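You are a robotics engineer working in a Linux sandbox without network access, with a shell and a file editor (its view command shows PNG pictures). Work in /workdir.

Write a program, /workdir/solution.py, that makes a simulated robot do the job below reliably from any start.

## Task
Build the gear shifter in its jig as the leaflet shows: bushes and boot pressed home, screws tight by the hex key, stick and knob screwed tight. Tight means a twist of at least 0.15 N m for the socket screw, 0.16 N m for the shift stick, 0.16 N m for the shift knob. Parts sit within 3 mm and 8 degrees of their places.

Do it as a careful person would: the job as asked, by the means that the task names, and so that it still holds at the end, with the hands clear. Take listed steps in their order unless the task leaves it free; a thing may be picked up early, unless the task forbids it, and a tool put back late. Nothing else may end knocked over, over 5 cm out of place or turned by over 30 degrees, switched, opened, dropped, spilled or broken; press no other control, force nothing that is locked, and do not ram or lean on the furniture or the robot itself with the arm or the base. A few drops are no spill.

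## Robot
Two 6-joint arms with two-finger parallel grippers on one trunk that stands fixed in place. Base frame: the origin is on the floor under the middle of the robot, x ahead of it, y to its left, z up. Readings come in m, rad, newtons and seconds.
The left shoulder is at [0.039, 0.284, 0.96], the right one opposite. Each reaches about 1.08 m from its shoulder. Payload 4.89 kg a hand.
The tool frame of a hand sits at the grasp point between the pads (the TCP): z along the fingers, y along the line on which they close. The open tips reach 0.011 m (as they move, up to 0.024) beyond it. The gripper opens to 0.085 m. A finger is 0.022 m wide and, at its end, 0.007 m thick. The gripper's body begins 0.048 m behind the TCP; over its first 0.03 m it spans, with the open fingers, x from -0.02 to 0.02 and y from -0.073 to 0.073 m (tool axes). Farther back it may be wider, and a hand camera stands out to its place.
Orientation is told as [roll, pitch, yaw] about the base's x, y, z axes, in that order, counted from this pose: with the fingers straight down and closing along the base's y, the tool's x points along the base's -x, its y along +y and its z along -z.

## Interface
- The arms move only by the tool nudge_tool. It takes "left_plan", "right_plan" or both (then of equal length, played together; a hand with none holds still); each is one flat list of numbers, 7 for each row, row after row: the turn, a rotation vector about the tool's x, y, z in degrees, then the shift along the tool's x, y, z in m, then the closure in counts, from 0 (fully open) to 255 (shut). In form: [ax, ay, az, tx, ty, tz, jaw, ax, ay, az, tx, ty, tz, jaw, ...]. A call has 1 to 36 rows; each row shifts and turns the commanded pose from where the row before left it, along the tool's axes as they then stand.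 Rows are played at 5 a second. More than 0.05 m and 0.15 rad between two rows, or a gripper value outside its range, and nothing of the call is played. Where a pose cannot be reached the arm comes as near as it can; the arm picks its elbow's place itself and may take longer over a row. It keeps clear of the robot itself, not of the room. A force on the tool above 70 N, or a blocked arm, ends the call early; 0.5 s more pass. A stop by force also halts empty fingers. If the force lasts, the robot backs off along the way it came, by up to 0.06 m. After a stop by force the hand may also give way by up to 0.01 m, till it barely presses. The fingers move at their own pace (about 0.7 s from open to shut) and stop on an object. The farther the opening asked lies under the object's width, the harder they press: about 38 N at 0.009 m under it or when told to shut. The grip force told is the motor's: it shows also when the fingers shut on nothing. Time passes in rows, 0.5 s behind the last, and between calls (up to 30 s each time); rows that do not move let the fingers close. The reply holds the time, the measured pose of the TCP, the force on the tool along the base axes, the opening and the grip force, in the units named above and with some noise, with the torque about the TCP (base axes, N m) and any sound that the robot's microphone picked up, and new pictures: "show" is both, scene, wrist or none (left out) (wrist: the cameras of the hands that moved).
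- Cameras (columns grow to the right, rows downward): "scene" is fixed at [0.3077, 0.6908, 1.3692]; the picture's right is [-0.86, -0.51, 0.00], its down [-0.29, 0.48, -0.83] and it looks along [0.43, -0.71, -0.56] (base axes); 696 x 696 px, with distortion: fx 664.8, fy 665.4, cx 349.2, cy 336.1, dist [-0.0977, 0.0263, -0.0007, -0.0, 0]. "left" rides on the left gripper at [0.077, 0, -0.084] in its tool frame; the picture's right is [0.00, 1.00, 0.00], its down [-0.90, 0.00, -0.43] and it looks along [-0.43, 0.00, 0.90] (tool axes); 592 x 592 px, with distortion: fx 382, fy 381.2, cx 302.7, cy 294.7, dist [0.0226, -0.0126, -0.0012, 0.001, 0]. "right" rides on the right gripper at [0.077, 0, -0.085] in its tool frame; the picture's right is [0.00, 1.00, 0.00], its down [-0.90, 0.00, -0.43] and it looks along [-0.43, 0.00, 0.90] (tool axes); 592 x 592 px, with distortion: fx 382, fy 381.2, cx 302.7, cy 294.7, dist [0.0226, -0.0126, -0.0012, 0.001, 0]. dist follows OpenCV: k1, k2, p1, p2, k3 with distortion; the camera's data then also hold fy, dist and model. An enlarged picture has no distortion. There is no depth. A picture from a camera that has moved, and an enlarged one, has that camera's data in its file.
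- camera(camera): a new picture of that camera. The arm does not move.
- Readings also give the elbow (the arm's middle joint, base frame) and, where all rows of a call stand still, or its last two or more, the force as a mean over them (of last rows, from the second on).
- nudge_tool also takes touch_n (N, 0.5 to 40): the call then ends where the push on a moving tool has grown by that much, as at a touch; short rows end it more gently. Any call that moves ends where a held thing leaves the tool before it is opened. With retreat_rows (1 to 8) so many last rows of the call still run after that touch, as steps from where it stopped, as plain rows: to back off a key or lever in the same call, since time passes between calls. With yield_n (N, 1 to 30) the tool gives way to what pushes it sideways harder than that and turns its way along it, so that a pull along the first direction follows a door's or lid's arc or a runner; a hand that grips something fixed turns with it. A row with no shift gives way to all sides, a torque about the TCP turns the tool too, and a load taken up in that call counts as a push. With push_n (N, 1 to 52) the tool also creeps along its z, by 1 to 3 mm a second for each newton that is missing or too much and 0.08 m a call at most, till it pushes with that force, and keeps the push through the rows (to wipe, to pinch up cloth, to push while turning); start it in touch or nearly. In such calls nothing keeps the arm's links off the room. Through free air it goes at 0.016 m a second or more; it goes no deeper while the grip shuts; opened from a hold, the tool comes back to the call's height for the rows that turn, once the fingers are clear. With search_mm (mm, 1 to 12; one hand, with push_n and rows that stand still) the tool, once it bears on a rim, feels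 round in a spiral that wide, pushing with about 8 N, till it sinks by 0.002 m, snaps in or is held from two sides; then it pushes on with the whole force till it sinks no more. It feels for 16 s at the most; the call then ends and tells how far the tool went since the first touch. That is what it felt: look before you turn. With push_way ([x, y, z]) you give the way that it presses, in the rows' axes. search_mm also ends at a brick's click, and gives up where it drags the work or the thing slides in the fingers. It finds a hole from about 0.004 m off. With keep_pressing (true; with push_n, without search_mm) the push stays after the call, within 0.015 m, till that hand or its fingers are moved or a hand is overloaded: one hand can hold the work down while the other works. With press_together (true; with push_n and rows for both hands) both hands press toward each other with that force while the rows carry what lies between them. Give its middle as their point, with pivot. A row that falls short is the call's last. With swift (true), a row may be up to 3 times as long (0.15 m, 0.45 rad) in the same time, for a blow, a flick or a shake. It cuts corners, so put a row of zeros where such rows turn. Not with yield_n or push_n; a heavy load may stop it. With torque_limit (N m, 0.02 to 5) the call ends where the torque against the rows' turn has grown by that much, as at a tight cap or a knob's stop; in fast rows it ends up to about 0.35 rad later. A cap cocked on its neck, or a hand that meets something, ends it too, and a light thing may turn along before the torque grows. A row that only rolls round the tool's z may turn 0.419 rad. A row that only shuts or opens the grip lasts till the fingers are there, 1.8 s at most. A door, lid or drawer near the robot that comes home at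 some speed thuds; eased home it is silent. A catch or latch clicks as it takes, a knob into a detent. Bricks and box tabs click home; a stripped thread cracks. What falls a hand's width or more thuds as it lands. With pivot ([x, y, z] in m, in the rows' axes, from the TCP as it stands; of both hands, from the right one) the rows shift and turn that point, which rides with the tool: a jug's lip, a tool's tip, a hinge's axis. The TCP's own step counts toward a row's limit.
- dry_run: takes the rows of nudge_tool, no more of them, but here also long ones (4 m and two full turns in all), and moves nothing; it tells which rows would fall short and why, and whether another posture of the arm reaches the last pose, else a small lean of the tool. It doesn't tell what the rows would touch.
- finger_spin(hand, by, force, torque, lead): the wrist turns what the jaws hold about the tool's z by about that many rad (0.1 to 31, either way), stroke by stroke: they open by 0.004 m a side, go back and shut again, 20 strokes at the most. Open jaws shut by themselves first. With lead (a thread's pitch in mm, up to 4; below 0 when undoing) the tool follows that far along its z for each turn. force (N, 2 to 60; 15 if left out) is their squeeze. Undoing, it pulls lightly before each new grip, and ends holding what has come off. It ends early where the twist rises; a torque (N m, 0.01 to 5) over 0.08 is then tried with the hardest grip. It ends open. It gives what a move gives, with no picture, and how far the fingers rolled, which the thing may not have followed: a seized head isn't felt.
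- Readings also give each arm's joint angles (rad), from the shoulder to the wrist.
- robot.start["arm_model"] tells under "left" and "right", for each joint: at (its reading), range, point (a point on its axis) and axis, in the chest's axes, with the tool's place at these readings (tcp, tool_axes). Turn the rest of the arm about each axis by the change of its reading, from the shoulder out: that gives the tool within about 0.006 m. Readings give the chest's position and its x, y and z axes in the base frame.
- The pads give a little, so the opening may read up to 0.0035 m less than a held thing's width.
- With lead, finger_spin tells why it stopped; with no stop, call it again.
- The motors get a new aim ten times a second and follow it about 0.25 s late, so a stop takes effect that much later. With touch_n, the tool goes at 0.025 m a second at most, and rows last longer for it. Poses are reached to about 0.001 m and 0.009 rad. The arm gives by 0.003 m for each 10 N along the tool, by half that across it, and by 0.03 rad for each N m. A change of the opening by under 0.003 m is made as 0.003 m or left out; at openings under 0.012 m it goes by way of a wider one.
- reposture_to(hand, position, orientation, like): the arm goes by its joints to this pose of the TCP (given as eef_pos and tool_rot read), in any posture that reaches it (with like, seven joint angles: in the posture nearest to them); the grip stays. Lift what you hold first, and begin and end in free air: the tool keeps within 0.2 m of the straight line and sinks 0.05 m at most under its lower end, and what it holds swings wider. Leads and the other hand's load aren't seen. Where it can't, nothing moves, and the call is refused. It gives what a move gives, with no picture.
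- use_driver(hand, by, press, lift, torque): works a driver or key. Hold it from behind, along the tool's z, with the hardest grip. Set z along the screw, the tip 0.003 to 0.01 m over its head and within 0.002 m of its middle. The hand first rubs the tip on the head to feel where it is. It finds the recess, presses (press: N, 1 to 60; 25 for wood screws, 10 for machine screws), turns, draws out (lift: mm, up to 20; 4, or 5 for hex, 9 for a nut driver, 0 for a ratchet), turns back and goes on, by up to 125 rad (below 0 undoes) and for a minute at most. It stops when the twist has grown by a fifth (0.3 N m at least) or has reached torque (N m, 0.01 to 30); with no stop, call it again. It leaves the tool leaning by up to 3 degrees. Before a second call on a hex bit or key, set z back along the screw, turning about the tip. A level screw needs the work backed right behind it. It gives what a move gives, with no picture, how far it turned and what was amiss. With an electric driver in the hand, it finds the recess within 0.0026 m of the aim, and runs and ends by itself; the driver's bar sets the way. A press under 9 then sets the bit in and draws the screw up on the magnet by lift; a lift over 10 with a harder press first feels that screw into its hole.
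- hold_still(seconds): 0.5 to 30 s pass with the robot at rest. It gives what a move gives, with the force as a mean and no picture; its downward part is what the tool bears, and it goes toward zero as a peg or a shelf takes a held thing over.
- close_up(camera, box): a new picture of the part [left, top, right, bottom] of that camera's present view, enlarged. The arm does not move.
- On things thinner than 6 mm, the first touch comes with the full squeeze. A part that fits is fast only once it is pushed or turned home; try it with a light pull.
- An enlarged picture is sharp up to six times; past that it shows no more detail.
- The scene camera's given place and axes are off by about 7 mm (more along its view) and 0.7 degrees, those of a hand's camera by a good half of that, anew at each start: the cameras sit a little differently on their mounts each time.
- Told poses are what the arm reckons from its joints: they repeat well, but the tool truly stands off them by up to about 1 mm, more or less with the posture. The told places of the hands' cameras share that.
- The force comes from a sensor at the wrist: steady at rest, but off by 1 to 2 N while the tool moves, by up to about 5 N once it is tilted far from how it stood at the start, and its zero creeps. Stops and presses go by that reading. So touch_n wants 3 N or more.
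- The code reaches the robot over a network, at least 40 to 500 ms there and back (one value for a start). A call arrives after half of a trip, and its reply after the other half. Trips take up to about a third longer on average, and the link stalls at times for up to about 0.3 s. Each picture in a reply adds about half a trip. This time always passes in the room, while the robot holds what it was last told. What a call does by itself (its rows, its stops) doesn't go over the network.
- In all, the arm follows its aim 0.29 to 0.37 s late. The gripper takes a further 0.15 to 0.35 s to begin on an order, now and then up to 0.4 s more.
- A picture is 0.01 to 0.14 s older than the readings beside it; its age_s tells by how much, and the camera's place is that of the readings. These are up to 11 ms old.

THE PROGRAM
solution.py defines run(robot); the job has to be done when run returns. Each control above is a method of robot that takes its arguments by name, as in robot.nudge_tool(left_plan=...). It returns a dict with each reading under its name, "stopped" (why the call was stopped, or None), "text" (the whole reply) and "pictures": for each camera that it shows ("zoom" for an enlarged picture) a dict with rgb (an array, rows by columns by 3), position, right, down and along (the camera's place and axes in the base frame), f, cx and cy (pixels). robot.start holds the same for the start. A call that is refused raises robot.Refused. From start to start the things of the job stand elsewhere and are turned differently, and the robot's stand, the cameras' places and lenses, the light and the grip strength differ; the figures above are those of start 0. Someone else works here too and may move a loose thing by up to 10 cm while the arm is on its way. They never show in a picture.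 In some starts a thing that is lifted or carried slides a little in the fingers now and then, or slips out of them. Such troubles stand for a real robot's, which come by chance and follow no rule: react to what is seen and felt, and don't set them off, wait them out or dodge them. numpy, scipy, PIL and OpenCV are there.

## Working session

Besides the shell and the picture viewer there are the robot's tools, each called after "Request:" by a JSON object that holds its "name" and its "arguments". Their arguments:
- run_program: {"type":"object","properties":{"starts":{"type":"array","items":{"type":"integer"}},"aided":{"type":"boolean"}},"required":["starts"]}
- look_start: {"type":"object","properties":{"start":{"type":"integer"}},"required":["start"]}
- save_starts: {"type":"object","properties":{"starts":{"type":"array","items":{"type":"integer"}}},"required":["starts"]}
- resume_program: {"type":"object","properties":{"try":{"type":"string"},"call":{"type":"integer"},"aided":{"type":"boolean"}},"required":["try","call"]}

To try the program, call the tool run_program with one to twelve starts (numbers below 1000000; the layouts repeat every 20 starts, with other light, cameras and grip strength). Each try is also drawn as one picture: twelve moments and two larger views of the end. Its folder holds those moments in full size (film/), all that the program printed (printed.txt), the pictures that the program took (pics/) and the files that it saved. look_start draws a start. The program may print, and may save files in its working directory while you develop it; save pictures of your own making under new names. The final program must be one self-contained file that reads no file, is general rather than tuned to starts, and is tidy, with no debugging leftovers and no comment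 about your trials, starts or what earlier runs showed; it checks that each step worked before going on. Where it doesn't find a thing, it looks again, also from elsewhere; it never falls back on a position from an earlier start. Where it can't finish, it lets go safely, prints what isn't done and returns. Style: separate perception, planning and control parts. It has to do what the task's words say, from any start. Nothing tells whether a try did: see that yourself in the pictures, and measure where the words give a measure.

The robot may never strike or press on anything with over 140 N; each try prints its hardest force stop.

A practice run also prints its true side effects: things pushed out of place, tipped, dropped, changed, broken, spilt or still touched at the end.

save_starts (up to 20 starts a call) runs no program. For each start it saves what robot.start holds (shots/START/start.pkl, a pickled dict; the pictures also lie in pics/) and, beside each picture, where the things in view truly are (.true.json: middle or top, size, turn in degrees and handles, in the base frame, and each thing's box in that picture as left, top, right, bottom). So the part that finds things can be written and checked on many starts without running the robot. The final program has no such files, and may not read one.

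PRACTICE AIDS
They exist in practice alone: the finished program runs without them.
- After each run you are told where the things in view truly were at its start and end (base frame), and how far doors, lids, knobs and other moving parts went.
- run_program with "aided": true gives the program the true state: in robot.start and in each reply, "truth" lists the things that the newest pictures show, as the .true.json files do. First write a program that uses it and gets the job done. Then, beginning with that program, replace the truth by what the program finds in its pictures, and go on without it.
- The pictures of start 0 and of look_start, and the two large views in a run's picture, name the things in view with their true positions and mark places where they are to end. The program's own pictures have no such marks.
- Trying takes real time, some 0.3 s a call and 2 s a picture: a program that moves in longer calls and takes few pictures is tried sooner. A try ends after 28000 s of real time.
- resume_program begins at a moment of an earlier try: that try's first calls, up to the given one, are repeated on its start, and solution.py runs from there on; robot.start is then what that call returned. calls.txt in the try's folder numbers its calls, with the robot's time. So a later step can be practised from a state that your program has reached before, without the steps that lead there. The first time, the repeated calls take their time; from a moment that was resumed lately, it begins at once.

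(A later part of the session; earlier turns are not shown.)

```bash
cd /workdir; cat src/30_perception.py
```

```text
# ======================================================================================
# Perception
# ======================================================================================


SHAPE_ERROR = 0.12 * MM
WORK_AREA = ((0.55, -0.54), (1.2, 0.6))
RESTING_SLACK = (3, 3, 0.3, 0.05, 0.05, 4)
STOCK_SLACK = (1, 1, 0.3, 0.5, 0.5, 3)
LOOSE_SLACK = (6, 6, 6, 6, 6, 6)

# A paint against the bench's grey: log(red / green), log(blue / green), log(green); then how far each may be off.
PAINTS = {
    "white": ((0, 0, 0.42), (0.15, 0.15, 0.2)), "black": ((0, 0, -1.5), (0.25, 0.25, 0.45)),
    "metal": ((0, 0, 0), (0.15, 0.15, 0.7)), "red": ((1.1, -0.08, -1), (0.35, 0.3, 0.6)),
    "blue": ((-0.65, 0.75, -0.5), (0.35, 0.2, 0.5)), "steel blue": ((-0.5, 0.33, -0.55), (0.22, 0.16, 0.5)),
    "yellow": ((0.07, -1.6, 0.3), (0.15, 0.5, 0.4)), "brass": ((0.14, -0.8, -0.05), (0.13, 0.25, 0.5)),
    "wood": ((0.43, -0.68, -0.25), (0.14, 0.25, 0.5)), "orange": ((0.72, -1.3, -0.1), (0.2, 0.5, 0.5)),
}


class Optics:
    """What is learnt of a hand's camera: how it sits on its mount, how it shows the bench, and where that begins."""

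    def __init__(self):
        self.correction, self.grey, self.near_edge = np.eye(4), None, WORK_AREA[0][0]


class View:
    """A picture of a hand's camera without its distortion, and the camera's pose."""

    def __init__(self, picture, optics, opening=FULL_OPENING):
        left, _, right = np.linalg.svd(np.column_stack([picture[key] for key in ("right", "down", "along")]))
        self.told = make_pose(picture["position"], left @ right)
        self.optics, self.fingers = optics, gripper_solids(round(opening / MM))
        self.f, self.centre = float(picture["f"]), np.array([picture["cx"], picture["cy"]], float)
        self.rgb = np.ascontiguousarray(picture["rgb"], np.uint8)
        if picture.get("dist") is not None:
            lens = np.array([[self.f, 0, self.centre[0]], [0, self.f, self.centre[1]], [0, 0, 1]])
            real = lens.copy()
            real[1, 1] = picture.get("fy", self.f)
            maps = cv2.initUndistortRectifyMap(real, np.array(picture["dist"], float), None, lens,
                                               self.rgb.shape[1::-1], cv2.CV_32FC1)
            self.rgb = cv2.remap(self.rgb, *maps, cv2.INTER_CUBIC, borderMode=cv2.BORDER_REPLICATE)
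        self.size = np.array(self.rgb.shape[1::-1])
        self.fields, self.focus = {}, np.ones((1, 1), np.float32)

    @property
    def camera(self):
        return self.told @ self.optics.correction

    @property
    def tool(self):
        return self.told @ inverse(CAMERA_MOUNT)

    def project(self, points, camera=None):
        local = apply(inverse(self.camera if camera is None else camera), points)
        return self.centre + self.f * local[..., :2] / np.maximum(local[..., 2:], 1e-3)

    def rays(self, pixels):
        flat = (np.asarray(pixels, float) - self.centre) / self.f
        return np.concatenate([flat, np.ones_like(flat[..., :1])], -1) @ self.camera[:3, :3].T

    def on_plane(self, pixels, z):
        rays, eye = self.rays(pixels), self.camera[:3, 3]
        return eye + rays * (z - eye[2]) / np.minimum(rays[..., 2:], -1e-3)

    def pixel_size(self, point):
        return apply(inverse(self.camera), point)[..., 2] / self.f

    def shows(self, pixels, border=3):
        return ((pixels >= border) & (pixels < self.size - border)).all(-1)

    def tones(self):
        """The picture with its dark parts opened up, scaled so that its grain is about 1."""
        tones = cv2.GaussianBlur(np.sqrt(self.rgb.astype(np.float32) + 8), (0, 0), 0.8)
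        grain = np.median(np.linalg.norm(tones[::3, 1::3] - tones[::3, :-1:3], axis=2))
        return tones / np.float32(np.clip(grain, 0.03, 0.2))

    def edge_field(self, shrink):
        """Where there are edges and which way they run, as complex numbers of doubled angle."""
        if shrink not in self.fields:
            tones = cv2.resize(self.tones, None, fx=1 / shrink, fy=1 / shrink, interpolation=cv2.INTER_AREA)
            slope = (cv2.Sobel(tones, -1, 1, 0) + 1j * cv2.Sobel(tones, -1, 0, 1)) / 8
            field = (slope * slope).sum(2)
            field *= cv2.resize(self.focus, field.shape[::-1]) / (np.abs(field) + 9 * shrink)
            self.fields[shrink] = (cv2.GaussianBlur(field.real, (0, 0), 0.7)
                                   + 1j * cv2.GaussianBlur(field.imag, (0, 0), 0.7)).astype(np.complex64)
        return self.fields[shrink]

    def cover(self, pose, solids, mask=None):
        """A mask of the pixels that these solids cover."""
        mask = np.zeros(self.rgb.shape[:2], np.uint8) if mask is None else mask
        for solid in solids:
            pixels = np.clip(self.project(apply(pose, solid.corners)), -4000, 4000)
            cv2.fillConvexPoly(mask, cv2.convexHull(pixels.round().astype(np.int32)), 1)
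        return mask

    def spots(self):
        """Where on the bench each pixel lies."""
        return self.on_plane(np.stack(np.meshgrid(*map(np.arange, self.size)), -1), BENCH_HEIGHT)[..., :2].astype(np.float32)

    @property
    def on_bench(self):
        """A mask of the pixels that show the work area and not the fingers."""
        inside = ((self.spots > (self.optics.near_edge, WORK_AREA[0][1])) & (self.spots < WORK_AREA[1])).all(2)
        return inside & (widened(self.cover(self.tool, self.fingers), 9) == 0)

    def hues(self):
        """The picture in the terms of PAINTS. The bench is the commonest grey in a camera's first such picture."""
        tones = np.log(cv2.GaussianBlur(self.rgb.astype(np.float32), (0, 0), 0.7) + 4)
        hues = np.dstack([tones[..., 0] - tones[..., 1], tones[..., 2] - tones[..., 1], tones[..., 1]])
        greys = hues[self.on_bench & (np.abs(hues[..., :2]) < (0.3, 0.45)).all(2) & (self.rgb[..., 1] > 70)]
        if self.optics.grey is None:
            self.optics.grey = np.median(greys if len(greys) else hues.reshape(-1, 3), axis=0)
        wide = self.f < 0.75 * self.size[0] and len(greys) > 0.4 * self.size.prod()
        return hues - (np.median(greys, axis=0) if wide else self.optics.grey)

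    def painted(self, paint):
        """For each pixel, how much it looks like this paint, from 0 to 1."""
        if paint not in self.fields:
            hue, leeway = np.float32(PAINTS[paint])
            self.fields[paint] = np.exp(-0.25 * (np.square(np.square((self.hues - hue) / leeway))).sum(2))
        return self.fields[paint]

    def focused(self, paint, free):
        """This view with its edges weakened, but for those beside free pixels of this paint."""
        beside = widened(np.minimum(2 * self.painted(paint), 1) * free, int(2 + self.f / 400))
        view = copy.copy(self)
        view.fields, view.focus = {}, np.float32(0.3 + 0.7 * beside)
        return view


def widened(mask, pixels):
    return cv2.dilate(mask, cv2.getStructuringElement(cv2.MORPH_ELLIPSE, (2 * pixels + 1,) * 2))


def screened(points, eye, pose, solids, growth):
    """For each point, whether one of the solids at this pose lies between it and the eye."""
    points, eye = apply(inverse(pose), points), apply(inverse(pose), eye)
    return np.any([solid.hides(points, eye, growth) for solid in solids], axis=0)


def visible_edges(view, things, others=()):
    """The points and directions of the edges of these things that the view should show."""
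    eye, points, tangents, probes = view.camera[:3, 3], [], [], []
    for thing in things:
        rows = thing.shape.outline(apply(inverse(thing.pose), eye))
        points.append(apply(thing.pose, rows[:, :3]))
        tangents.append(rows[:, 3:6] @ thing.pose[:3, :3].T)
        probes.append(points[-1] + rows[:, 6:] * thing.pose[:3, 2])
    points, tangents, probes = np.vstack(points), np.vstack(tangents), np.vstack(probes)
    seen = np.flatnonzero(view.shows(view.project(points)))
    for thing in [*things, *(other for other in others if other not in things)]:
        seen = seen[~screened(probes[seen], eye, thing.pose, thing.shape.solids, -0.3 * MM)]
    seen = seen[~screened(probes[seen], eye, view.tool, view.fingers, 1 * MM)]
    return points[seen], tangents[seen]


def edge_normals(view, points, tangents):
    pixels = view.project(points)
    return pixels, unit(view.project(points + 0.1 * MM * tangents) - pixels)[:, ::-1] * (-1, 1)


def outline_scores(view, thing, reach, others, grain):
    """Slides a thing's outline over the picture. Returns a square map of the scores, and its cells' size in pixels."""
    points, tangents = visible_edges(view, thing.family(), others)
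    if len(points) < 20:
        return np.zeros((1, 1)), 1
    every = len(points) // 300 + 1
    pixels, normals = edge_normals(view, points[::every], tangents[::every])
    size = view.pixel_size(thing.middle)
    shrink = int(np.clip(max(grain, reach / 30) / size, 1, 8))
    field, span = view.edge_field(shrink), int(np.clip(reach / size / shrink, 1, 60))
    field = np.pad(field, span + 1)
    total = np.zeros((2 * span + 1, 2 * span + 1), np.complex64)
    weights = ((normals[:, 0] - 1j * normals[:, 1]) ** 2).astype(np.complex64)
    for (u, v), weight in zip(((pixels + 0.5) / shrink + 0.5).round().astype(int), weights):
        total += weight * field[v:v + 2 * span + 1, u:u + 2 * span + 1]
    return total.real / (len(pixels) + 15), shrink


def match_outline(view, thing, reach, others=(), grain=0.0):
    """The best score of a thing's outline near its place in the picture, and the shift to there in pixels."""
    scores, cell = outline_scores(view, thing, reach, others, grain)
    v, u = np.unravel_index(scores.argmax(), scores.shape)
    return scores[v, u], (np.array([u, v]) - len(scores) // 2) * cell


def search(view, thing, poses, reach, others=(), grain=0.0, level=True):
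    """Tries a thing near each of the poses and leaves it at the best. Returns the score.

    With level it slides on its own height, else across the line of sight.
    """
    best_score, best_pose = -1.0, thing.pose
    for pose in poses:
        thing.pose = pose
        score, shift = match_outline(view, thing, reach, others, grain)
        if score > best_score:
            middle = thing.middle
            if level:
                way = view.on_plane(view.project(middle) + shift, middle[2]) - middle
            else:
                way = view.camera[:3, :2] @ shift * view.pixel_size(middle)
            best_score, best_pose = score, shifted(pose, way)
    thing.pose = best_pose
    return best_score


def edges_beside(view, pixels, normals, spread):
    """The picture's edges across each model point: their offsets in pixels, and their strengths from 0 to 1."""
    steps = np.linspace(-3.5 * spread, 3.5 * spread, int(14 * max(spread, 2)) + 1)

    def tones(offset):
        where = (pixels[:, None] + normals[:, None] * (steps[:, None] + offset)).astype(np.float32)
        return cv2.remap(view.tones, where[..., 0], where[..., 1], cv2.INTER_CUBIC, borderMode=cv2.BORDER_REPLICATE)

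    slope = np.linalg.norm(tones(0.5) - tones(-0.5), axis=2)
    before, here, after = slope[:, :-2], slope[:, 1:-1], slope[:, 2:]
    strengths = np.where((here >= before) & (here > after), np.tanh(here / 5) ** 2, 0)
    offsets = steps[1:-1] + (steps[1] - steps[0]) * (after - before) / np.maximum(4 * here - 2 * (after + before), 1e-6)
    best = np.argsort(-strengths, axis=1)[:, :8]
    return np.take_along_axis(offsets, best, 1), np.take_along_axis(strengths, best, 1)


def refine(views, thing, slack, others=(), axes=np.eye(3), spreads=(4, 2.5, 1.5, 1), expected=None, pivot=None):
    """Draws a thing onto the edges in the views. Returns the share of its edges that were found.

    slack tells how far it may be from the expected pose: three shifts in mm and three turns in
    degrees, along the given axes and about its middle or a pivot in its own axes. spreads tell
    how far, in pixels, each round looks for edges.
    """
    origin = thing.pose if expected is None else expected
    pivot = thing.shape.middle if pivot is None else pivot
    now, pivot = apply(thing.pose, pivot), apply(origin, pivot)
    scale = np.repeat([MM, DEG], 3) * slack

    def placed(x):
        return shifted(turned_about(origin, pivot, axes @ (x * scale)[3:]), axes @ (x * scale)[:3])

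    x = np.append(axes.T @ (now - pivot), axes.T @ turn_vector(thing.pose[:3, :3] @ origin[:3, :3].T)) / scale
    support = 0.0
    for spread in spreads:
        findings, nudges = [], [placed(x + 0.01 * step) @ inverse(thing.pose) for step in np.eye(6)]
        for view in views:
            points, tangents = visible_edges(view, thing.family(), others)
            if len(points) >= 8:
                pixels, normals = edge_normals(view, points, tangents)
                slopes = [((view.project(apply(nudge, points)) - pixels) * normals).sum(1) / 0.01 for nudge in nudges]
                doubt = np.maximum(SHAPE_ERROR / view.pixel_size(points), 0.7) ** 2 * max(1.0, len(points) / 80)
                findings.append((*edges_beside(view, pixels, normals, spread), np.transpose(slopes), doubt))
        if not findings:
            return 0.0
        offsets, strengths, slopes, doubt = map(np.concatenate, zip(*findings))
        change = np.zeros(6)
        for _ in range(12):
            pulls = strengths * np.exp(-0.5 * ((offsets - (slopes @ change)[:, None]) / spread) ** 2)
            shares = pulls / (pulls.sum(1, keepdims=True) + 0.25) / doubt[:, None]
            change = np.linalg.solve(slopes.T @ (slopes * shares.sum(1, keepdims=True)) + np.eye(6),
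                                     slopes.T @ (shares * offsets).sum(1) - x)
        x += change
        thing.pose, support = placed(x), pulls.max(1).sum() / (len(pulls) + 10)
    return support


def spun(thing, pose, angles, axis=UP):
    """The pose turned about the thing's middle by each of the angles."""
    return [turned_about(pose, apply(pose, thing.shape.middle), axis * angle) for angle in angles]


def home_in(view, thing, reach, yaw_reach, others=()):
    """Searches a thing that rests somewhere near its pose, from coarse to fine. Returns the score."""
    pixel = view.pixel_size(thing.middle)
    radius = np.linalg.norm(apply(thing.pose, thing.shape.corners)[:, :2] - thing.middle[:2], axis=1).max()
    finest = max(pixel, 0.3 * MM)
    grain = max(finest, min(max(reach / 20, radius * yaw_reach / 30), 5 * pixel))
    turns = thing.shape.period or 20 * DEG < tilt_of(thing.pose) < 160 * DEG
    while True:
        step = 2 * grain / radius
        count = int(np.ceil(yaw_reach / step)) if turns else 0
        score = search(view, thing, spun(thing, thing.pose, np.arange(-count, count + 1) * step), reach, others, grain)
        if grain <= finest:
            return score
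        grain, reach, yaw_reach = max(grain / 2.5, finest), 3 * grain, min(step * 0.75, yaw_reach)


def locate(views, thing, poses, reach, grain):
    """Tries a thing near each of the poses, in all the views at once, and leaves it at the best. Returns the score."""
    steps = np.linspace(-reach, reach, 2 * min(12, int(np.ceil(reach / grain))) + 1)
    ways = np.stack(np.meshgrid(steps, steps, steps), -1).reshape(-1, 3)
    best_score, best_pose = -1.0, thing.pose
    for pose in poses:
        thing.pose, totals = pose, -0.03 * (ways[:, 2] / reach) ** 2
        for view in views:
            scores, cell = outline_scores(view, thing, 1.3 * reach, (), grain)
            cells = (view.project(thing.middle + ways) - view.project(thing.middle)) / cell + len(scores) // 2
            u, v = np.clip(cells.round().astype(int), 0, len(scores) - 1).T
            totals = totals + scores[v, u] / len(views)
        if totals.max() > best_score:
            best_score, best_pose = totals.max(), shifted(pose, ways[totals.argmax()])
    thing.pose = best_pose
    return best_score


def fit_fallen(views, thing, reach, coarse=False):
    """Searches a thing that may rest at any slant, about one axis after the other. Returns the score."""
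    shape = thing.shape
    radius = np.linalg.norm(shape.corners - shape.middle, axis=1).max()
    grain, spans = np.clip(radius / 18, 1.2 * MM, 2.4 * MM), np.array([0 if coarse else 180, 36, 36]) * DEG
    for _ in range(2 if coarse else 3):
        step = 2 * grain / radius
        for number, span in enumerate(spans):
            across = unit(np.cross(UP, thing.pose[:3, 2 if abs(thing.pose[2, 2]) < 0.7 else 0]))
            axis = (UP, across, np.cross(UP, across))[number]
            count = int(np.ceil(span / step)) if shape.period or abs(axis @ thing.pose[:3, 2]) < 0.95 else 0
            score = locate(views, thing, spun(thing, thing.pose, np.arange(-count, count + 1) * step, axis), reach, grain)
            reach = max(reach / 1.5, 4 * grain)
        grain, spans = grain / 1.8, np.full(3, 1.5 * step)
    return score


def fit_resting(views, thing, others):
    """Finds where and how a thing rests, from near views and its rough place. Returns how sure that is, from 0 to 1."""
    middle, paint, fits = thing.middle, thing.shape.paint, []
    known = [other for other in others if other is not thing]
    focused = [view.focused(paint, foreign(view, known, paint)) for view in views]
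    for rest in thing.shape.rests:
        thing.pose, slack = shifted(rest, middle - apply(rest, thing.shape.middle)), LOOSE_SLACK
        fit_fallen(focused, thing, 15 * MM)
        if tilt_of(thing.pose) < 10 * DEG and abs(thing.pose[2, 3] - BENCH_HEIGHT) < 3 * MM:
            thing.pose, slack = upright((*thing.middle[:2], BENCH_HEIGHT), yaw_of(thing.pose)), RESTING_SLACK
        refine(views, thing, slack, others, spreads=np.geomspace(max(1.2 * MM / views[0].pixel_size(middle), 1.5), 1.5, 4))
        if thing.kind == "lever":
            fit_tang(views, thing, others)
        support = refine(views, thing, (0.3,) * 6, others, spreads=(1.5, 1))
        fits.append((support * np.mean([paint_share(view, thing) for view in views]) * (not overlaps(thing, known)), thing.pose))
    sureness, thing.pose = max(fits, key=lambda fit: fit[0])
    return sureness


def calibrated(views, jig, others):
    """The correction of a camera's pose under which all its views of the jig agree. Leaves the jig there."""
    level = upright((*jig.pose[:2, 3], BENCH_HEIGHT + JIG_HEIGHT), yaw_of(jig.pose))
    seen = []
    for view in views:
        jig.pose = level
        home_in(view, jig, 20 * MM, 4 * DEG, others)
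        support = refine([view], jig, (5, 5, 5, 1, 1, 1), others, spreads=(10, 6, 4, 2.5, 1.5, 1))
        if support > 0.3:
            seen.append((view, inverse(view.camera) @ jig.pose))
    if len(seen) < 3:
        raise Trouble("the jig can't be made out")
    marks = box_corners((-40, 40), (-30, 30), (-20, 0)) * MM

    def poses(x):
        return make_pose(x[:3] * MM, turn(x[3:6] * DEG)), level @ make_pose(x[6:9] * MM, turn(x[9:] * DEG))

    def misses(x):
        correction, pose = poses(x)
        gaps = [apply(view.told @ correction @ local, marks) - apply(pose, marks) for view, local in seen]
        return np.append(np.ravel(gaps) / (0.5 * MM), x / (3, 3, 5, 0.6, 0.6, 0.6, 50, 50, 0.8, 0.1, 0.1, 10))

    correction, jig.pose = poses(least_squares(misses, np.zeros(12), loss="soft_l1").x)
    return correction


def fit_in_hand(view, thing, tool, others):
    """Finds how a thing sits in the fingers, where it may have slid or swung. Returns the share of its edges found."""
    expected, axes = thing.pose, tool[:3, :3]
    slack, spreads = (0.4, 0.25, 0.4, 0.5, 1.0, 0.5), (3, 2, 1.5, 1)
    support = refine([view], thing, slack, others, axes, spreads)
    if support < 0.65:
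        as_gripped = thing.pose
        step = 1.5 * MM / max(np.linalg.norm(apply(expected, thing.shape.corners) - tool[:3, 3], axis=1).max(), 0.03)
        poses = [shifted(turned_about(expected, tool[:3, 3], axes[:, 1] * swing), -slide * UP)
                 for swing in np.arange(-6, 7) * step for slide in np.arange(0, 12, 1.5) * MM]
        search(view, thing, poses, 0.8 * MM, others, 0.3 * MM, level=False)
        moved = refine([view], thing, slack, others, axes, spreads)
        if moved > support + 0.08:
            return moved
        thing.pose = as_gripped
    return support


def fit_key_tip(view, key, others):
    """Finds where the tip of the held key is; it swings about its handle. Returns the share of its edges found.

    The camera can't tell a swing from a slide along the shaft, so the latter has to be felt.
    """
    expected, eye, handle, fits = key.pose, view.camera[:3, 3], KEY_HANDLE_HEIGHT * UP, []
    pivot, shaft = apply(expected, handle), -expected[:3, 2]
    for reach in (1 * MM, 4 * MM, 10 * MM):
        search(view, key, [expected], reach, others, level=False)
        sight = unit(key.pose[:3, 3] - eye)
        tip = eye + sight * ((expected[:3, 3] - eye) @ shaft) / (sight @ shaft)
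        key.pose = turned_about(expected, pivot, np.cross(shaft, unit(tip - pivot)))
        support = refine([view], key, (0.1, 0.2, 0.03, 0.6, 0.6, 0.5), others, expected[:3, :3], (6, 4, 2.5, 1.5, 1), pivot=handle)
        fits.append((support, key.pose))
    support, key.pose = max(fits, key=lambda fit: fit[0])
    return support


def fit_tang(views, lever, others):
    """Turns the lever about its own axis until its tang agrees with the views."""
    tang = Thing("tang", lever.pose)

    def score(pose):
        lever.pose = tang.pose = pose
        return sum(match_outline(view, tang, 0.5 * MM, [lever, *others])[0] for view in views)

    lever.pose = max([lever.pose @ upright((0, 0, 0), angle) for angle in np.arange(0, 180, 4) * DEG], key=score)
    refine(views, lever, (0.3, 0.3, 0.3, 0.5, 0.5, 3), others, lever.pose[:3, :3], (2, 1.5, 1))


def fit_height(view, thing, lowest, highest, others):
    """How far above its supposed pose the view shows a thing, and how well it matches there."""
    seat, heights, scores = thing.pose, np.arange(round(lowest / MM), highest / MM) * MM, []
    for height in heights:
        thing.pose = shifted(seat, height * UP)
        scores.append(match_outline(view, thing, 0.8 * MM, others)[0] + 0.06 * (height == 0))
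    thing.pose = seat
    return heights[np.argmax(scores)], max(scores)


def overlaps(thing, others):
    """Whether a thing would fill room that another one takes."""
    middles = apply(thing.pose, [solid.middle for solid in thing.shape.solids])
    return any(other.shape.holds(apply(inverse(other.pose), middles), -1 * MM) for other in others)


def new_thing(kind, pose):
    return stocked_holder(pose) if kind == "holder" else Thing(kind, pose)


def unexplained(view, known):
    """A mask of the pixels of the work area that show none of the known things."""
    covered = np.zeros(view.rgb.shape[:2], np.uint8)
    for thing in known:
        view.cover(thing.pose, thing.shape.solids, covered)
    return view.on_bench & (widened(covered, 5) == 0)


def foreign(view, known, paint):
    """A mask of the pixels of the work area in which no known thing accounts for this paint."""
    free = unexplained(view, [thing for thing in known if thing.shape.paint == paint or thing.kind == "leaflet"])
    if paint == "metal":
        points, tangents = visible_edges(view, known)
        steps = np.diff(points, axis=0)
        joined = (np.linalg.norm(steps, axis=1) < 15 * MM) & (np.abs((unit(steps) * tangents[1:]).sum(1)) > 0.9)
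        lines = np.stack([view.project(points[:-1] - steps / 2), view.project(points[1:] + steps / 2)], 1)[joined]
        free &= cv2.polylines(np.zeros(free.shape, np.uint8), lines.round().astype(np.int32), False, 1, 7) == 0
    return free


def seeds(view, shape, free):
    """Free pixels where the shape's paint gathers in a blob of about its size, with their strengths."""
    signal = view.painted(shape.paint) * free
    if shape.paint == "metal":
        signal *= np.abs(view.edge_field(1))
    width = np.sort(np.ptp(shape.corners, axis=0))[1:].prod() ** 0.5 / view.pixel_size(view.on_plane(view.centre, BENCH_HEIGHT))
    shrink = max(1, int(width / 12))
    sigma = max(width / shrink / 3, 3)
    signal = cv2.resize(signal, None, fx=1 / shrink, fy=1 / shrink, interpolation=cv2.INTER_AREA)
    signal = cv2.GaussianBlur(signal, (0, 0), sigma, borderType=cv2.BORDER_CONSTANT)
    uu, uv, vv = (cv2.Sobel(signal, -1, *order) / 4 for order in ((2, 0), (1, 1), (0, 2)))
    bulge = sigma ** 2 * (-(uu + vv) / 2 - np.hypot((uu - vv) / 2, uv))
    rows, columns = np.nonzero((bulge > 0.01) & (bulge == widened(bulge, int(2 * sigma))))
    return [(bulge[v, u], (np.array([u, v]) + 0.5) * shrink) for v, u in zip(rows, columns)]


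def paint_share(view, thing, free=True):
    """Whether the free pixels that a thing covers have its paint, from 0 to 1."""
    shown = (view.cover(thing.pose, thing.shape.solids) > 0) & free
    return min(1.0, view.painted(thing.shape.paint)[shown].mean() / 0.3) if shown.any() else 0.0


def likeness(views, masks, thing, known):
    """How well the views that have a thing in a free place agree with it, in outline and in paint."""
    scores, weights = [0.0], [0.25]
    for view, free in zip(views, masks):
        covered = view.cover(thing.pose, thing.shape.solids) > 0
        if (covered & free).any() and view.shows(view.project(thing.middle), 10):
            scores.append(paint_share(view, thing, free) * match_outline(view, thing, 12 * MM, known)[0])
            weights.append(free[covered].mean() ** 2)
    return np.average(scores, weights=weights)


def detect(views, kind, known, fallen=False):
    """The likeliest places of a thing of this kind, as (score, thing).

    It stands upright on the bench; or, if fallen, it rests in any way and on anything.
    """
    shape, found, tried = SHAPES[kind], [], np.zeros((0, 3))
    size = np.ptp(shape.corners, axis=0).max()
    masks = [foreign(view, known, shape.paint) if fallen else unexplained(view, known) for view in views]
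    ground = Relief(known if fallen else [], (0.85, 0), 0.6, 2.5 * MM)
    focused = [view.focused(shape.paint, free) for view, free in zip(views, masks)] if fallen else views
    spots = [(strength, focus, pixel) for view, focus, free in zip(views, focused, masks)
             for strength, pixel in seeds(view, shape, free)]
    for _, view, pixel in sorted(spots, key=lambda spot: -spot[0]):
        place = ground.met_by(view, pixel, 10 * MM)
        if np.count_nonzero(np.linalg.norm(tried - place, axis=1) < 0.4 * size + 10 * MM) > 1:
            continue
        tried = np.vstack([tried, place])
        for rest in shape.rests if fallen else shape.rests[:1]:
            middle = apply(rest, shape.middle)
            thing = new_thing(kind, shifted(rest, ground.met_by(view, pixel, middle[2]) - middle))
            lying = 20 * DEG < tilt_of(rest) < 160 * DEG
            home_in(view, thing, 0.4 * size + 8 * MM, np.pi if lying else shape.period / 2, () if fallen else known)
            if fallen:
                beside = [other for other in focused if other.shows(other.project(thing.middle), 10)]
                fit_fallen(beside or [view], thing, 12 * MM, coarse=True)
            if not overlaps(thing, known):
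                found.append((likeness(views, masks, thing, known), thing))
        if len(tried) >= 10 or any(score > 0.62 for score, _ in found):
            break
    return sorted(found, key=lambda find: -find[0])


def detect_near_edge(views):
    """The x at which the bench's grey begins."""
    bounds = np.arange(WORK_AREA[0][0], 0.7, 4 * MM)
    greys = [view.on_bench & (np.abs(view.hues) < (0.12, 0.15, 0.45)).all(2) for view in views]
    grey, seen = (sum(np.histogram(view.spots[mask, 0], bounds)[0] for view, mask in zip(views, masks))
                  for masks in (greys, [view.on_bench for view in views]))
    return bounds[(grey > 0.5 * seen + 20).argmax()]


def detect_leaflet(views):
    """The leaflet, from the near border of the largest stretch of white paper; None if there is none."""
    borders = []
    for view in views:
        paper = ((view.hues[..., 2] > 0.14) & (np.abs(view.hues[..., :2]) < 0.2).all(2) & view.on_bench).astype(np.uint8)
        paper = cv2.morphologyEx(paper, cv2.MORPH_CLOSE, np.ones((5, 5), np.uint8))
        sharp, on_bench = np.abs(view.edge_field(2)) > 0.4, view.on_bench
        for contour in cv2.findContours(paper, cv2.RETR_EXTERNAL, cv2.CHAIN_APPROX_NONE)[0]:
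            pixels = contour[:, 0]
            spots = view.on_plane(pixels, BENCH_HEIGHT)
            if cv2.contourArea(contour) > 2500 and spots[:, 0].max() > WORK_AREA[1][0] - 0.02:
                nearer = view.project(spots - (8 * MM, 0, 0)).round().astype(int).clip(0, view.size - 1)
                faces_us = on_bench[nearer[:, 1], nearer[:, 0]] & (paper[nearer[:, 1], nearer[:, 0]] == 0)
                halves = np.minimum(pixels // 2, view.size // 2 - 1)
                borders.append(spots[faces_us & sharp[halves[:, 1], halves[:, 0]]])
    if not borders:
        return None
    spots, best = np.vstack(borders), (0, None, None)
    for yaw in np.arange(-40, 40, 0.5) * DEG:
        local = apply(inverse(upright((0, 0, 0), yaw)), spots)
        counts, bounds = np.histogram(local[:, 0], np.arange(0.3, 1.4, 4 * MM))
        counts = np.convolve(counts, (1, 1, 1), "same")
        if counts.max() > best[0]:
            best = counts.max(), yaw, local[np.abs(local[:, 0] - bounds[counts.argmax()] - 2 * MM) < 7 * MM]
    if best[0] < 100:
        return None
    _, yaw, foot = best
    middle = np.median(foot[:, 0]), np.percentile(foot[:, 1], (0.5, 99.5)).mean(), BENCH_HEIGHT
    return Thing("leaflet", upright(apply(upright((0, 0, 0), yaw), middle), yaw))
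```

```bash
cd /workdir; cat src/40_planning.py
```

```text
# ======================================================================================
# Planning
# ======================================================================================

SHOULDERS = {"left": np.array([0.06, 0.42, 0.96]), "right": np.array([0.06, -0.42, 0.96])}
LONGEST_STRETCH = 0.803
WRIST_TURN_LIMIT = 2.92
WRIST_RADIUS = 0.065
MARGINS = np.array([1.0, 2.5, 4.5, 7.0, 10.0]) * MM
TIGHTNESS_COSTS = np.array([np.inf, 4.0, 1.6, 0.6, 0.2, 0.0])
LOOK_RISE = 60 * MM
RELAY_RISE = 15 * MM
KEY_HOVER = 26 * MM
KEY_STROKES = (180, 120, 60)
KEY_SKEWS = (0, -12, 12, -23, 23)
HAND_STROKES = (180, 150, 120, 90, 60)
TOP_HEAVY = ("pin", "screw", "lever", "key")


class Posture(NamedTuple):
    """How an arm stands for tool poses."""
    stretch: np.ndarray      # from the shoulder to the forearm's end
    wrist_turn: np.ndarray   # the last joint's angle
    heading: np.ndarray      # the direction of the arm, seen from above
    wrist: np.ndarray        # points on the axis of the joint at the forearm's end


def posture(side, poses):
    along = poses[..., :3, 2]
    wrist = poses[..., :3, 3] - 0.242 * along - SHOULDERS[side]
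    swing = np.arcsin(np.minimum(0.134 / np.hypot(wrist[..., 0], wrist[..., 1]), 1))
    heading = np.arctan2(wrist[..., 1], wrist[..., 0]) + (swing if side == "left" else -swing)
    across = np.stack([-np.sin(heading), np.cos(heading), 0 * heading], -1)
    outward = unit(np.cross(along, across))
    span = wrist - 0.1 * outward
    sideways = (span * across).sum(-1, keepdims=True) * across
    joint = np.stack([SHOULDERS[side] + span - share * sideways for share in (-0.2, 0.2, 0.6, 1.1)], -2)
    wrist_turn = np.arctan2((outward * poses[..., :3, 1]).sum(-1), -(outward * poses[..., :3, 0]).sum(-1))
    return Posture(np.linalg.norm(span - sideways, axis=-1), wrist_turn, heading, joint)


def posture_cost(side, poses, rise=0.0):
    """How awkward tool poses are, also when raised by so much; infinite where the arm can't take them."""
    raised = poses.copy()
    raised[..., 2, 3] += rise
    stretch, wrist_turn, _, _ = posture(side, poses)
    stretch = np.maximum(stretch, posture(side, raised).stretch)
    lean = np.arccos(np.clip(-poses[..., 2, 2], -1, 1))
    cost = (np.maximum(stretch - 0.76, 0) / 0.04) ** 2 + 0.12 * wrist_turn ** 2 + (lean / (35 * DEG)) ** 2
    possible = (stretch < LONGEST_STRETCH) & (np.abs(wrist_turn) < WRIST_TURN_LIMIT) & (lean < 68 * DEG)
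    return np.where(possible, cost, np.inf)


class Relief:
    """The heights of the things on the bench round a place, as a grid."""

    def __init__(self, things, centre, half=0.3, cell=1.25 * MM):
        self.things = things
        self.corner, self.cell = np.asarray(centre)[:2] - half, cell
        self.heights = np.full((int(2 * half / cell),) * 2, BENCH_HEIGHT, np.float32)
        self.grown = {}
        for thing in things:
            for solid in thing.shape.solids:
                self.add(thing.pose, solid)

    def add(self, pose, solid):
        cells = (apply(pose, solid.corners)[:, :2] - self.corner) / self.cell
        low = np.clip(np.floor(cells.min(0)), 0, len(self.heights)).astype(int)
        high = np.clip(np.ceil(cells.max(0)) + 1, 0, len(self.heights)).astype(int)
        x, y = np.meshgrid(*(self.corner[i] + self.cell * np.arange(low[i], high[i]) for i in (0, 1)), indexing="ij")
        top, bottom = np.full(x.shape, np.inf), np.full(x.shape, -np.inf)
        for plane in solid.planes @ inverse(pose) if x.size else ():
            level = -(plane[0] * x + plane[1] * y + plane[3]) / (plane[2] if abs(plane[2]) > 1e-6 else 1e-6)
            if plane[2] > -1e-6:
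                top = np.minimum(top, level)
            else:
                bottom = np.maximum(bottom, level)
        window = self.heights[low[0]:high[0], low[1]:high[1]]
        window[:] = np.maximum(window, np.where(top >= bottom, top, 0))

    def gaps(self, points, margin):
        """How far points are above whatever lies within the margin of them."""
        if margin not in self.grown:
            self.grown[margin] = widened(self.heights, max(1, round(margin / self.cell)))
        cells = np.clip(((points[..., :2] - self.corner) / self.cell + 0.5).astype(int), 0, len(self.heights) - 1)
        return points[..., 2] - self.grown[margin][cells[..., 0], cells[..., 1]]

    def met_by(self, view, pixel, height):
        """Where the ray through a pixel first comes down to this height over the relief."""
        points = np.array([view.on_plane(pixel, BENCH_HEIGHT + height + z) for z in np.arange(0.1, -MM, -2 * MM)])
        return points[(self.gaps(points, self.cell) < height + 1.5 * MM).argmax()]

    def whole(self):
        """A coarse relief of the whole bench."""
        return Relief(self.things, (0.8, 0), 0.75, 8 * MM)

    def clears(self, poses, skin, margin):
        """For each of these poses, whether the skin's points keep the margin."""
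        return (self.gaps(skin @ poses[:, :3, :3].transpose(0, 2, 1) + poses[:, None, :3, 3], margin) > margin).all(1)

    def clears_wrist(self, side, poses):
        return (self.whole.gaps(posture(side, poses).wrist, 0.8 * WRIST_RADIUS) > WRIST_RADIUS).all(1)

    def tightness(self, side, poses, skin):
        """A cost for how little room the hand has in each of these poses; infinite where it would touch."""
        points = skin @ poses[:, :3, :3].transpose(0, 2, 1) + poses[:, None, :3, 3]
        near_tips, kept = skin[:, 2] > -20 * MM, np.zeros(len(poses), int)
        for level, margin in enumerate(MARGINS):
            free = kept == level
            kept[free] += (self.gaps(points[free], margin) > np.where(near_tips, 0.6 * MM, margin)).all(1)
        return np.where(self.clears_wrist(side, poses), TIGHTNESS_COSTS[kept], np.inf)

    def costs(self, side, poses, skin, rise=0.0):
        """How awkward and how tight tool poses are."""
        costs = posture_cost(side, poses, rise)
        possible = np.isfinite(costs)
        costs[possible] += self.tightness(side, poses[possible], skin)
        return costs


class Grip(NamedTuple):
    """Where a thing is held, in mm along its axis."""
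    width: float
    band: tuple          # the stretch of its side that the pads may hold
    lowest: tuple        # choices for how far down the fingertips come, the best first
    round: bool = True   # else the fingers have to close along the thing's y axis
    give: float = 4.5    # how far under the width the opening may read

    def skin(self, gap):
        """The room that the gripper needs from open to shut."""
        shut = gripper_skin(round(self.width) - 2)
        return np.vstack([gripper_skin(min(round(self.width + 2 * gap), 85)), shut[shut[:, 2] > 0]])


KEY_GRIP = Grip(18, (125, 139), (109,), False)
GRIPS = {
    "pin": [Grip(8, (2, 44), (31.5, 27, 20, 8, -6))], "bush": [Grip(26, (11, 20), (12.5, 9))],
    "cup": [Grip(36, (0, 15), (6.2,))], "lever": [Grip(14, (44, 88), (58, 70, 46))],
    "cap": [Grip(36, (0, 14), (2, 4.5, 7))], "ring": [Grip(34, (0, 5.5), (-2, 1))],
    "collar": [Grip(56, (0, 30), (12, 17, 22), False)],
    "plate": [Grip(56, (0, 7.5), (1.2,), False), Grip(30, (8, 13), (8.8,))],
    "screw": [Grip(13, (45, 52.5), (42, 44.5)), Grip(7.8, (2, 44), (16, 6, -4))],
    "boot": [Grip(42, (0, 9), (1.5,), give=10.7)],
    "stick": [Grip(18, (29, 72), (40, 52))], "knob": [Grip(48, (16, 28), (8,))],
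    "key": [KEY_GRIP, Grip(6.3, (40, 115), (55, 70))],
}
TWIRL_GRIPS = {"screw": Grip(13, (45, 52.5), (46, 47.5, 49)), "stick": GRIPS["stick"][0], "knob": GRIPS["knob"][0]}


@functools.lru_cache(maxsize=None)
def grasps(shape, grip, any_way=False):
    """Ways to hold a thing across its y axis, as (cost, the tool's pose in the thing's axes)."""
    found, tip = [], fingertip(grip.width * MM) / MM
    palm = grip.skin(2)[grip.skin(2)[:, 2] < (tip - 42) * MM]
    pad = np.array([(x, 0, tip - back) for x in np.arange(-11, 11.5) for back in np.arange(38)])
    for pitch in np.arange(-132, 133, 6) if any_way else np.arange(-60, 61, 6):
        axes = tool_pose((0, 0, 0), (0, pitch * DEG, 0))[:3, :3]
        spots = pad @ axes.T
        for rank, lowest in enumerate(grip.lowest):
            z = lowest - spots[:, 2].min()
            held = spots[(spots[:, 2] + z > grip.band[0]) & (spots[:, 2] + z < grip.band[1])]
            if len(held) < 15:
                continue
            tipward = np.sign(axes[0, 2])
            offsets = {held[:, 0].mean()}
            if any_way and abs(pitch) > 20:
                offsets |= {tipward * ((spots[:, 0] * tipward).max() - beyond) for beyond in (3, 5.5, 9)}
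            for x in offsets:
                touching = np.count_nonzero(np.abs(held[:, 0] - x) < 3) / 6
                grasp = make_pose(np.array([-x, 0, z]) * MM, axes)
                if touching > 2 and not shape.holds(apply(grasp, palm), 2 * MM):
                    found.append((0.25 * rank + 4 / touching, grasp))
    return found


def likenesses(grip, pose):
    """The poses in which a thing offers this grip as it does in this pose, turned about its own axis."""
    angles = np.arange(0, 2 * np.pi, 10 * DEG) + np.arctan2(pose[2, 1], pose[2, 0]) * (tilt_of(pose) > 10 * DEG)
    return np.array([pose @ upright((0, 0, 0), angle) for angle in (angles if grip.round else (0, np.pi))])


class Transfer(NamedTuple):
    """A way to move a thing: the hand, the grip, the tool's pose at the pick, and the fingers' gap in mm."""
    cost: float
    side: str
    grip: Grip
    pick: np.ndarray
    gap: float


def lift_for(thing):
    """How far a thing has to rise straight up to come free."""
    return 20 * MM if thing.carrier is None else 36 * MM


def plan_transfer(thing, goals, rise, others, sides=tuple(SHOULDERS)):
    """The best way to bring a thing to one of the goal poses in one grasp, or None.

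    rise is how far above the goal it has to come in.
    """
    at_start, at_goal, best = Relief(others, thing.middle), Relief(others, goals[0][:3, 3]), None
    for (rank, grip), side, gap in itertools.product(enumerate(GRIPS[thing.kind]), sides, (6, 3.5)):
        starts, skin = likenesses(grip, thing.pose), grip.skin(gap)
        keyed = grip.round and thing.shape.period and len(goals) < len(starts)
        for cost, grasp in grasps(thing.shape, grip, tilt_of(thing.pose) > 25 * DEG):
            cost += 2 * rank + 0.8 * (gap < 6)
            picks = starts @ grasp
            places = goals[None] @ (inverse(thing.pose) @ picks)[:, None] if keyed else (goals @ grasp)[None]
            pick_costs = posture_cost(side, picks, lift_for(thing)) + np.where(np.abs(picks[:, 2, 1]) < 0.25, 0, np.inf)
            place_costs = posture_cost(side, places, rise)
            if cost + (pick_costs + place_costs.min(1)).min() >= (best.cost if best else np.inf):
                continue
            for costs, poses, relief in ((pick_costs, picks, at_start), (place_costs, places, at_goal)):
                possible = np.isfinite(costs)
                costs[possible] += relief.tightness(side, poses[possible], skin)
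            totals = cost + pick_costs + place_costs.min(1)
            if totals.min() < (best.cost if best else np.inf):
                best = Transfer(totals.min(), side, grip, picks[totals.argmin()], gap)
    return best


def turned_goals(goal, step):
    """The goal turned about its own axis, in steps of this angle."""
    return np.array([goal @ upright((0, 0, 0), angle) for angle in np.arange(0, 2 * np.pi - DEG, step)])


def free_spots(others):
    """The roomiest place on the bench before each arm."""
    relief = Relief(others, (0.8, 0), 0.6, 5 * MM)
    room = cv2.distanceTransform((relief.heights <= BENCH_HEIGHT + MM).astype(np.uint8), cv2.DIST_L2, 3) * relief.cell
    x, y = (relief.corner[:, None, None] + relief.cell * np.indices(room.shape))
    worth = np.minimum(room, 0.12) - 0.15 * np.hypot(x - 0.76, np.abs(y) - 0.25) - ((x < 0.72) | (np.abs(y) > 0.46))
    cells = [np.where(y * side > 0, worth, -np.inf).argmax() for side in (-1, 1)]
    return [np.array([x.flat[cell], y.flat[cell], BENCH_HEIGHT]) for cell in cells]


def bench_poses(thing, spot, lying):
    """Poses in which a thing can be set down at a spot: upright, or lying with its top towards the robot."""
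    if not lying:
        return turned_goals(upright(spot), 10 * DEG)
    rolls = turned_goals(thing.shape.rests[1], np.pi if thing.kind == "key" else 15 * DEG)
    return np.vstack([upright(spot, yaw * DEG) @ rolls for yaw in (-120, -90, -60)])


def plan_relay(thing, others):
    """Poses on a free spot in which a thing can be set down, to be taken from there in a better way; or None."""
    fallen, can_lie = tilt_of(thing.pose) > 25 * DEG, min(thing.shape.tilts, default=180) < 180
    for lying in (False, True):
        if (fallen and can_lie) if lying else not (fallen and thing.kind in TOP_HEAVY):
            choices = [bench_poses(thing, spot, lying) for spot in free_spots(others)]
            plans = [(plan_transfer(thing, goals, RELAY_RISE, others), goals) for goals in choices]
            if any(plan for plan, _ in plans):
                return min(plans, key=lambda entry: entry[0].cost if entry[0] else np.inf)[1]
    return None


def plan_set_down(side, thing, hold, grip, others):
    """The poses on a free spot that suit a held thing best."""
    def cost(goals):
        return Relief(others, goals[0][:3, 3]).costs(side, goals @ inverse(hold), grip.skin(3.5), RELAY_RISE).min()

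    ways = (False, True) if min(thing.shape.tilts, default=180) < 180 else (False,)
    return min((bench_poses(thing, spot, lying) for lying in ways for spot in free_spots(others)), key=cost)


def between(side, start, end, shares):
    """Poses on the way between two, turned so that the last joint stays within its range."""
    angles = []
    for pose in (start, end):
        roll, pitch, yaw = tool_angles(pose)
        _, wrist_turn, heading, _ = posture(side, pose)
        guess = heading - wrist_turn
        angles.append(np.array([roll, pitch, guess + wrap(yaw - guess)]))
    return [tool_pose(start[:3, 3] + share * (end[:3, 3] - start[:3, 3]), angles[0] + share * (angles[1] - angles[0]))
            for share in shares]


def leg(side, start, end, step, turn_step):
    """The rows' poses for a move that starts and ends gently."""
    half = between(side, start, end, (0.5,))[0]
    angle = sum(np.linalg.norm(turn_vector(pose[:3, :3].T @ half[:3, :3])) for pose in (start, end))
    count = max(np.linalg.norm(end[:3, 3] - start[:3, 3]) / step, angle / turn_step)
    if count < 0.02:
        return []
    paces = np.ones(int(np.ceil(count)) + 1)
    paces[[0, -1]] = 0.5
    return between(side, start, end, np.cumsum(paces) / paces.sum())


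def within_reach(side, pose):
    """The pose, drawn in towards the shoulder as far as the arm needs it."""
    for _ in range(4):
        stretch, _, heading, _ = posture(side, pose)
        excess = max(stretch - LONGEST_STRETCH - 4 * MM, 0)
        pose = shifted(pose, -excess * np.array([np.cos(heading), np.sin(heading), 0]))
    return pose


def plan_route(side, start, end, skin, others, step=0.04):
    """Poses that lead straight up, across above everything, and straight down to the end."""
    relief = Relief(others, (0.8, 0), 0.75, 4 * MM)
    for margin in (16 * MM, 8 * MM, 4 * MM):
        for extra in np.arange(0, 0.3, 0.015):
            height = max(start[2, 3], end[2, 3]) + extra
            up, over = (shifted(pose, (height - pose[2, 3]) * UP) for pose in (start, end))
            legs = (start, up), (up, over), (over, end)
            probes = np.array([within_reach(side, pose) for ends in legs for pose in leg(side, *ends, 0.012, 0.06)] + [end])
            astray = probes[[min(np.abs(pose - shifted(base, (pose[2, 3] - base[2, 3]) * UP))[:3].max()
                                 for base in (start, end)) > 1.5 * MM for pose in probes]]
            if relief.clears(astray, skin, margin).all() and relief.clears_wrist(side, astray).all():
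                return [within_reach(side, pose) for ends in legs for pose in leg(side, *ends, step, 0.13)]
    raise Trouble("there is no free way for the arm")


def sidestep(pose, skin, others):
    """The nearest pose at this height from which the way straight up is free."""
    poses = np.array([pose] + [shifted(pose, way) for radius in (4, 8, 12, 16, 20) for way in ring_points(radius * MM, 0, 16)])
    relief = Relief(others, pose[:3, 3])
    for margin in (4 * MM, 2.5 * MM, 1 * MM):
        free = relief.clears(poses, skin, margin)
        if free.any():
            return poses[free.argmax()]
    return pose


def viewpoints(side, point, distance, others, count, slant=0.0):
    """Tool poses, as unlike each other as may be, from which the hand's camera sees a point.

    slant is the least angle between the line of sight and the vertical.
    """
    sight = np.array([-np.sin(16 * DEG), 0, np.cos(16 * DEG)])
    heading = posture(side, tool_pose(point, (0, 0, 0))).heading
    poses = np.array([tool_pose((0, 0, 0), (0, pitch * DEG, heading + yaw * DEG))
                      for pitch in range(-36, 37, 12) for yaw in range(-150, 151, 25)])
    poses[:, :3, 3] = point - poses[:, :3, :3] @ (CAMERA_MOUNT[:3, 3] + distance * sight)
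    relief, costs = Relief(others, point, 0.5, 4 * MM), posture_cost(side, poses)
    free = relief.clears(poses, gripper_skin(85), 16 * MM) & relief.clears_wrist(side, poses)
    free &= np.isfinite(costs) & (-poses[:, 2, :3] @ sight <= np.cos(slant))
    for thing in others:
        if not thing.shape.holds(apply(inverse(thing.pose), [point]), 1 * MM):
            costs += 20 * screened((poses @ CAMERA_MOUNT)[:, :3, 3], point, thing.pose, thing.shape.solids, 0)
    poses, costs = poses[free], costs[free]
    chosen = [costs.argmin()] if len(poses) else []
    while 0 < len(chosen) < min(count, len(poses)):
        sights = poses[:, :3, :3] @ CAMERA_MOUNT[:3, 2]
        unlike = np.min([np.linalg.norm(sights - sights[i], axis=1)
                         + 0.3 * np.linalg.norm(poses[:, :3, 1] - poses[i, :3, 1], axis=1) for i in chosen], axis=0)
        chosen.append((unlike - 0.05 * costs).argmax())
    return sorted(poses[chosen], key=lambda pose: posture(side, pose).wrist_turn)


class Stroke(NamedTuple):
    """A clockwise turn about a vertical axis: the tool's pose at its start, and its angle."""
    cost: float
    start: np.ndarray
    angle: float


def plan_stroke(side, tool, point, skin, relief, angles):
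    """The best stroke for a tool that stands to the vertical through the point as it does in this pose.

    Far from the shoulder the tool has to lean, and only part of the full circle is within reach.
    """
    poses = np.array([turned_about(tool, point, -UP * angle) for angle in np.arange(0, 360, 10) * DEG])
    costs, best = relief.costs(side, poses, skin, KEY_HOVER), Stroke(np.inf, tool, 0.0)
    for angle in angles:
        worst = np.max([np.roll(costs, -i) for i in range(angle // 10 + 1)], axis=0) + 400 / angle
        if worst.min() < best.cost:
            best = Stroke(worst.min(), poses[worst.argmin()], angle * DEG)
    return best


def key_turns(pose, half_turn_cost=0.0):
    """The poses into which the key may be turned in its hole, and their costs."""
    angles, costs = zip(*((skew + 180 * half, abs(skew) / 8 + half * half_turn_cost) for half in (0, 1) for skew in KEY_SKEWS))
    return np.array([pose @ upright((0, 0, 0), angle * DEG) for angle in angles]), np.array(costs)


def plan_key_grasp(key, screws, others, sides=tuple(SHOULDERS)):
    """The way to hold the key that suits the holder and all the screws best, or None.

    The camera has to be on the side from which it sees the key's tip past the handle. The fingers
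    may come askew, as they turn the key in its hole when they shut.
    """
    best, grip = None, KEY_GRIP
    at_key, at_screws = Relief(others, key.middle), Relief(others, screws[0].middle)
    heads, (starts, skews) = [screw.top for screw in screws], key_turns(key.pose)
    for side, (cost, grasp) in itertools.product(sides, grasps(key.shape, grip)):
        costs = at_key.costs(side, starts @ grasp, grip.skin(12), lift_for(key)) + skews
        if grasp[2, 0] < -np.sin(10 * DEG) and np.isfinite(costs.min()):
            strokes = [plan_stroke(side, upright(head) @ grasp, head, grip.skin(0), at_screws, KEY_STROKES) for head in heads]
            cost += costs.min() + np.mean([stroke.cost for stroke in strokes])
            if cost < (best.cost if best else np.inf):
                best = Transfer(cost, side, grip, starts[costs.argmin()] @ grasp, 12)
    return best


class Twirl(NamedTuple):
    """A way to turn a thing by hand: the hand, the grip, the fingers' gap in mm, and the stroke."""
    cost: float
    side: str
    grip: Grip
    gap: float
    stroke: Stroke


def plan_twirl(thing, sinking, others):
    """The best way to turn a thing down its thread, with room for the hand when it has sunk by so much; or None."""
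    grip, relief, pose = TWIRL_GRIPS[thing.kind], Relief(others, thing.middle), shifted(thing.pose, -sinking * UP)
    plans = []
    for side, gap, (cost, grasp) in itertools.product(SHOULDERS, (5, 3.5), grasps(thing.shape, grip)):
        if grasp[2, 0] < 0.01 or thing.kind == "screw":
            stroke = plan_stroke(side, pose @ grasp, thing.middle, grip.skin(gap), relief, HAND_STROKES)
            stroke = stroke._replace(start=shifted(stroke.start, sinking * UP))
            plans.append(Twirl(stroke.cost + cost + 0.8 * (gap < 5), side, grip, gap, stroke))
    best = min(plans, key=lambda plan: plan.cost)
    return best if np.isfinite(best.cost) else None


def room_to_turn(side, tool, point, skin, others, widest=90 * DEG):
    """How far a tool can go on clockwise about the vertical through a point."""
    angles = np.arange(0, widest + DEG, 10 * DEG)
    costs = Relief(others, point).costs(side, np.array([turned_about(tool, point, -UP * a) for a in angles[1:]]), skin)
    return angles[np.isinf(np.append(costs, np.inf)).argmax()]


def plan_press(side, point, opening, others):
    """The best tool pose that has the lowest edges of the fingertips on a point, or None."""
    poses = np.array([tool_pose((0, 0, 0), (0, pitch * DEG, yaw * DEG))
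                      for pitch in range(-42, 43, 6) for yaw in range(0, 360, 15)])
    edges = np.outer(np.sign(-poses[:, 2, 0].round(6)), (PAD_HALF_WIDTH, 0, 0)) + fingertip(opening) * UP
    poses[:, :3, 3] = point - np.einsum("nij,nj->ni", poses[:, :3, :3], edges)
    costs = Relief(others, point).costs(side, poses, gripper_skin(round(opening / MM)), 30 * MM)
    return poses[costs.argmin()] if np.isfinite(costs.min()) else None


def centred(grip, hold):
    """A thing's pose in the tool frame once the pads have drawn it to their middle and squared it."""
    axis = unit(hold[:3, 2] * (1, 0, 1))
    side = unit(np.cross(axis, hold[:3, 0])) if grip.round else np.array([0, np.sign(hold[1, 1]), 0])
    middle = np.mean(grip.band) * MM * UP
    axes = np.column_stack([np.cross(side, axis), side, axis])
    return make_pose(apply(hold, middle) * (1, 0, 1) - axes @ middle, axes)
```

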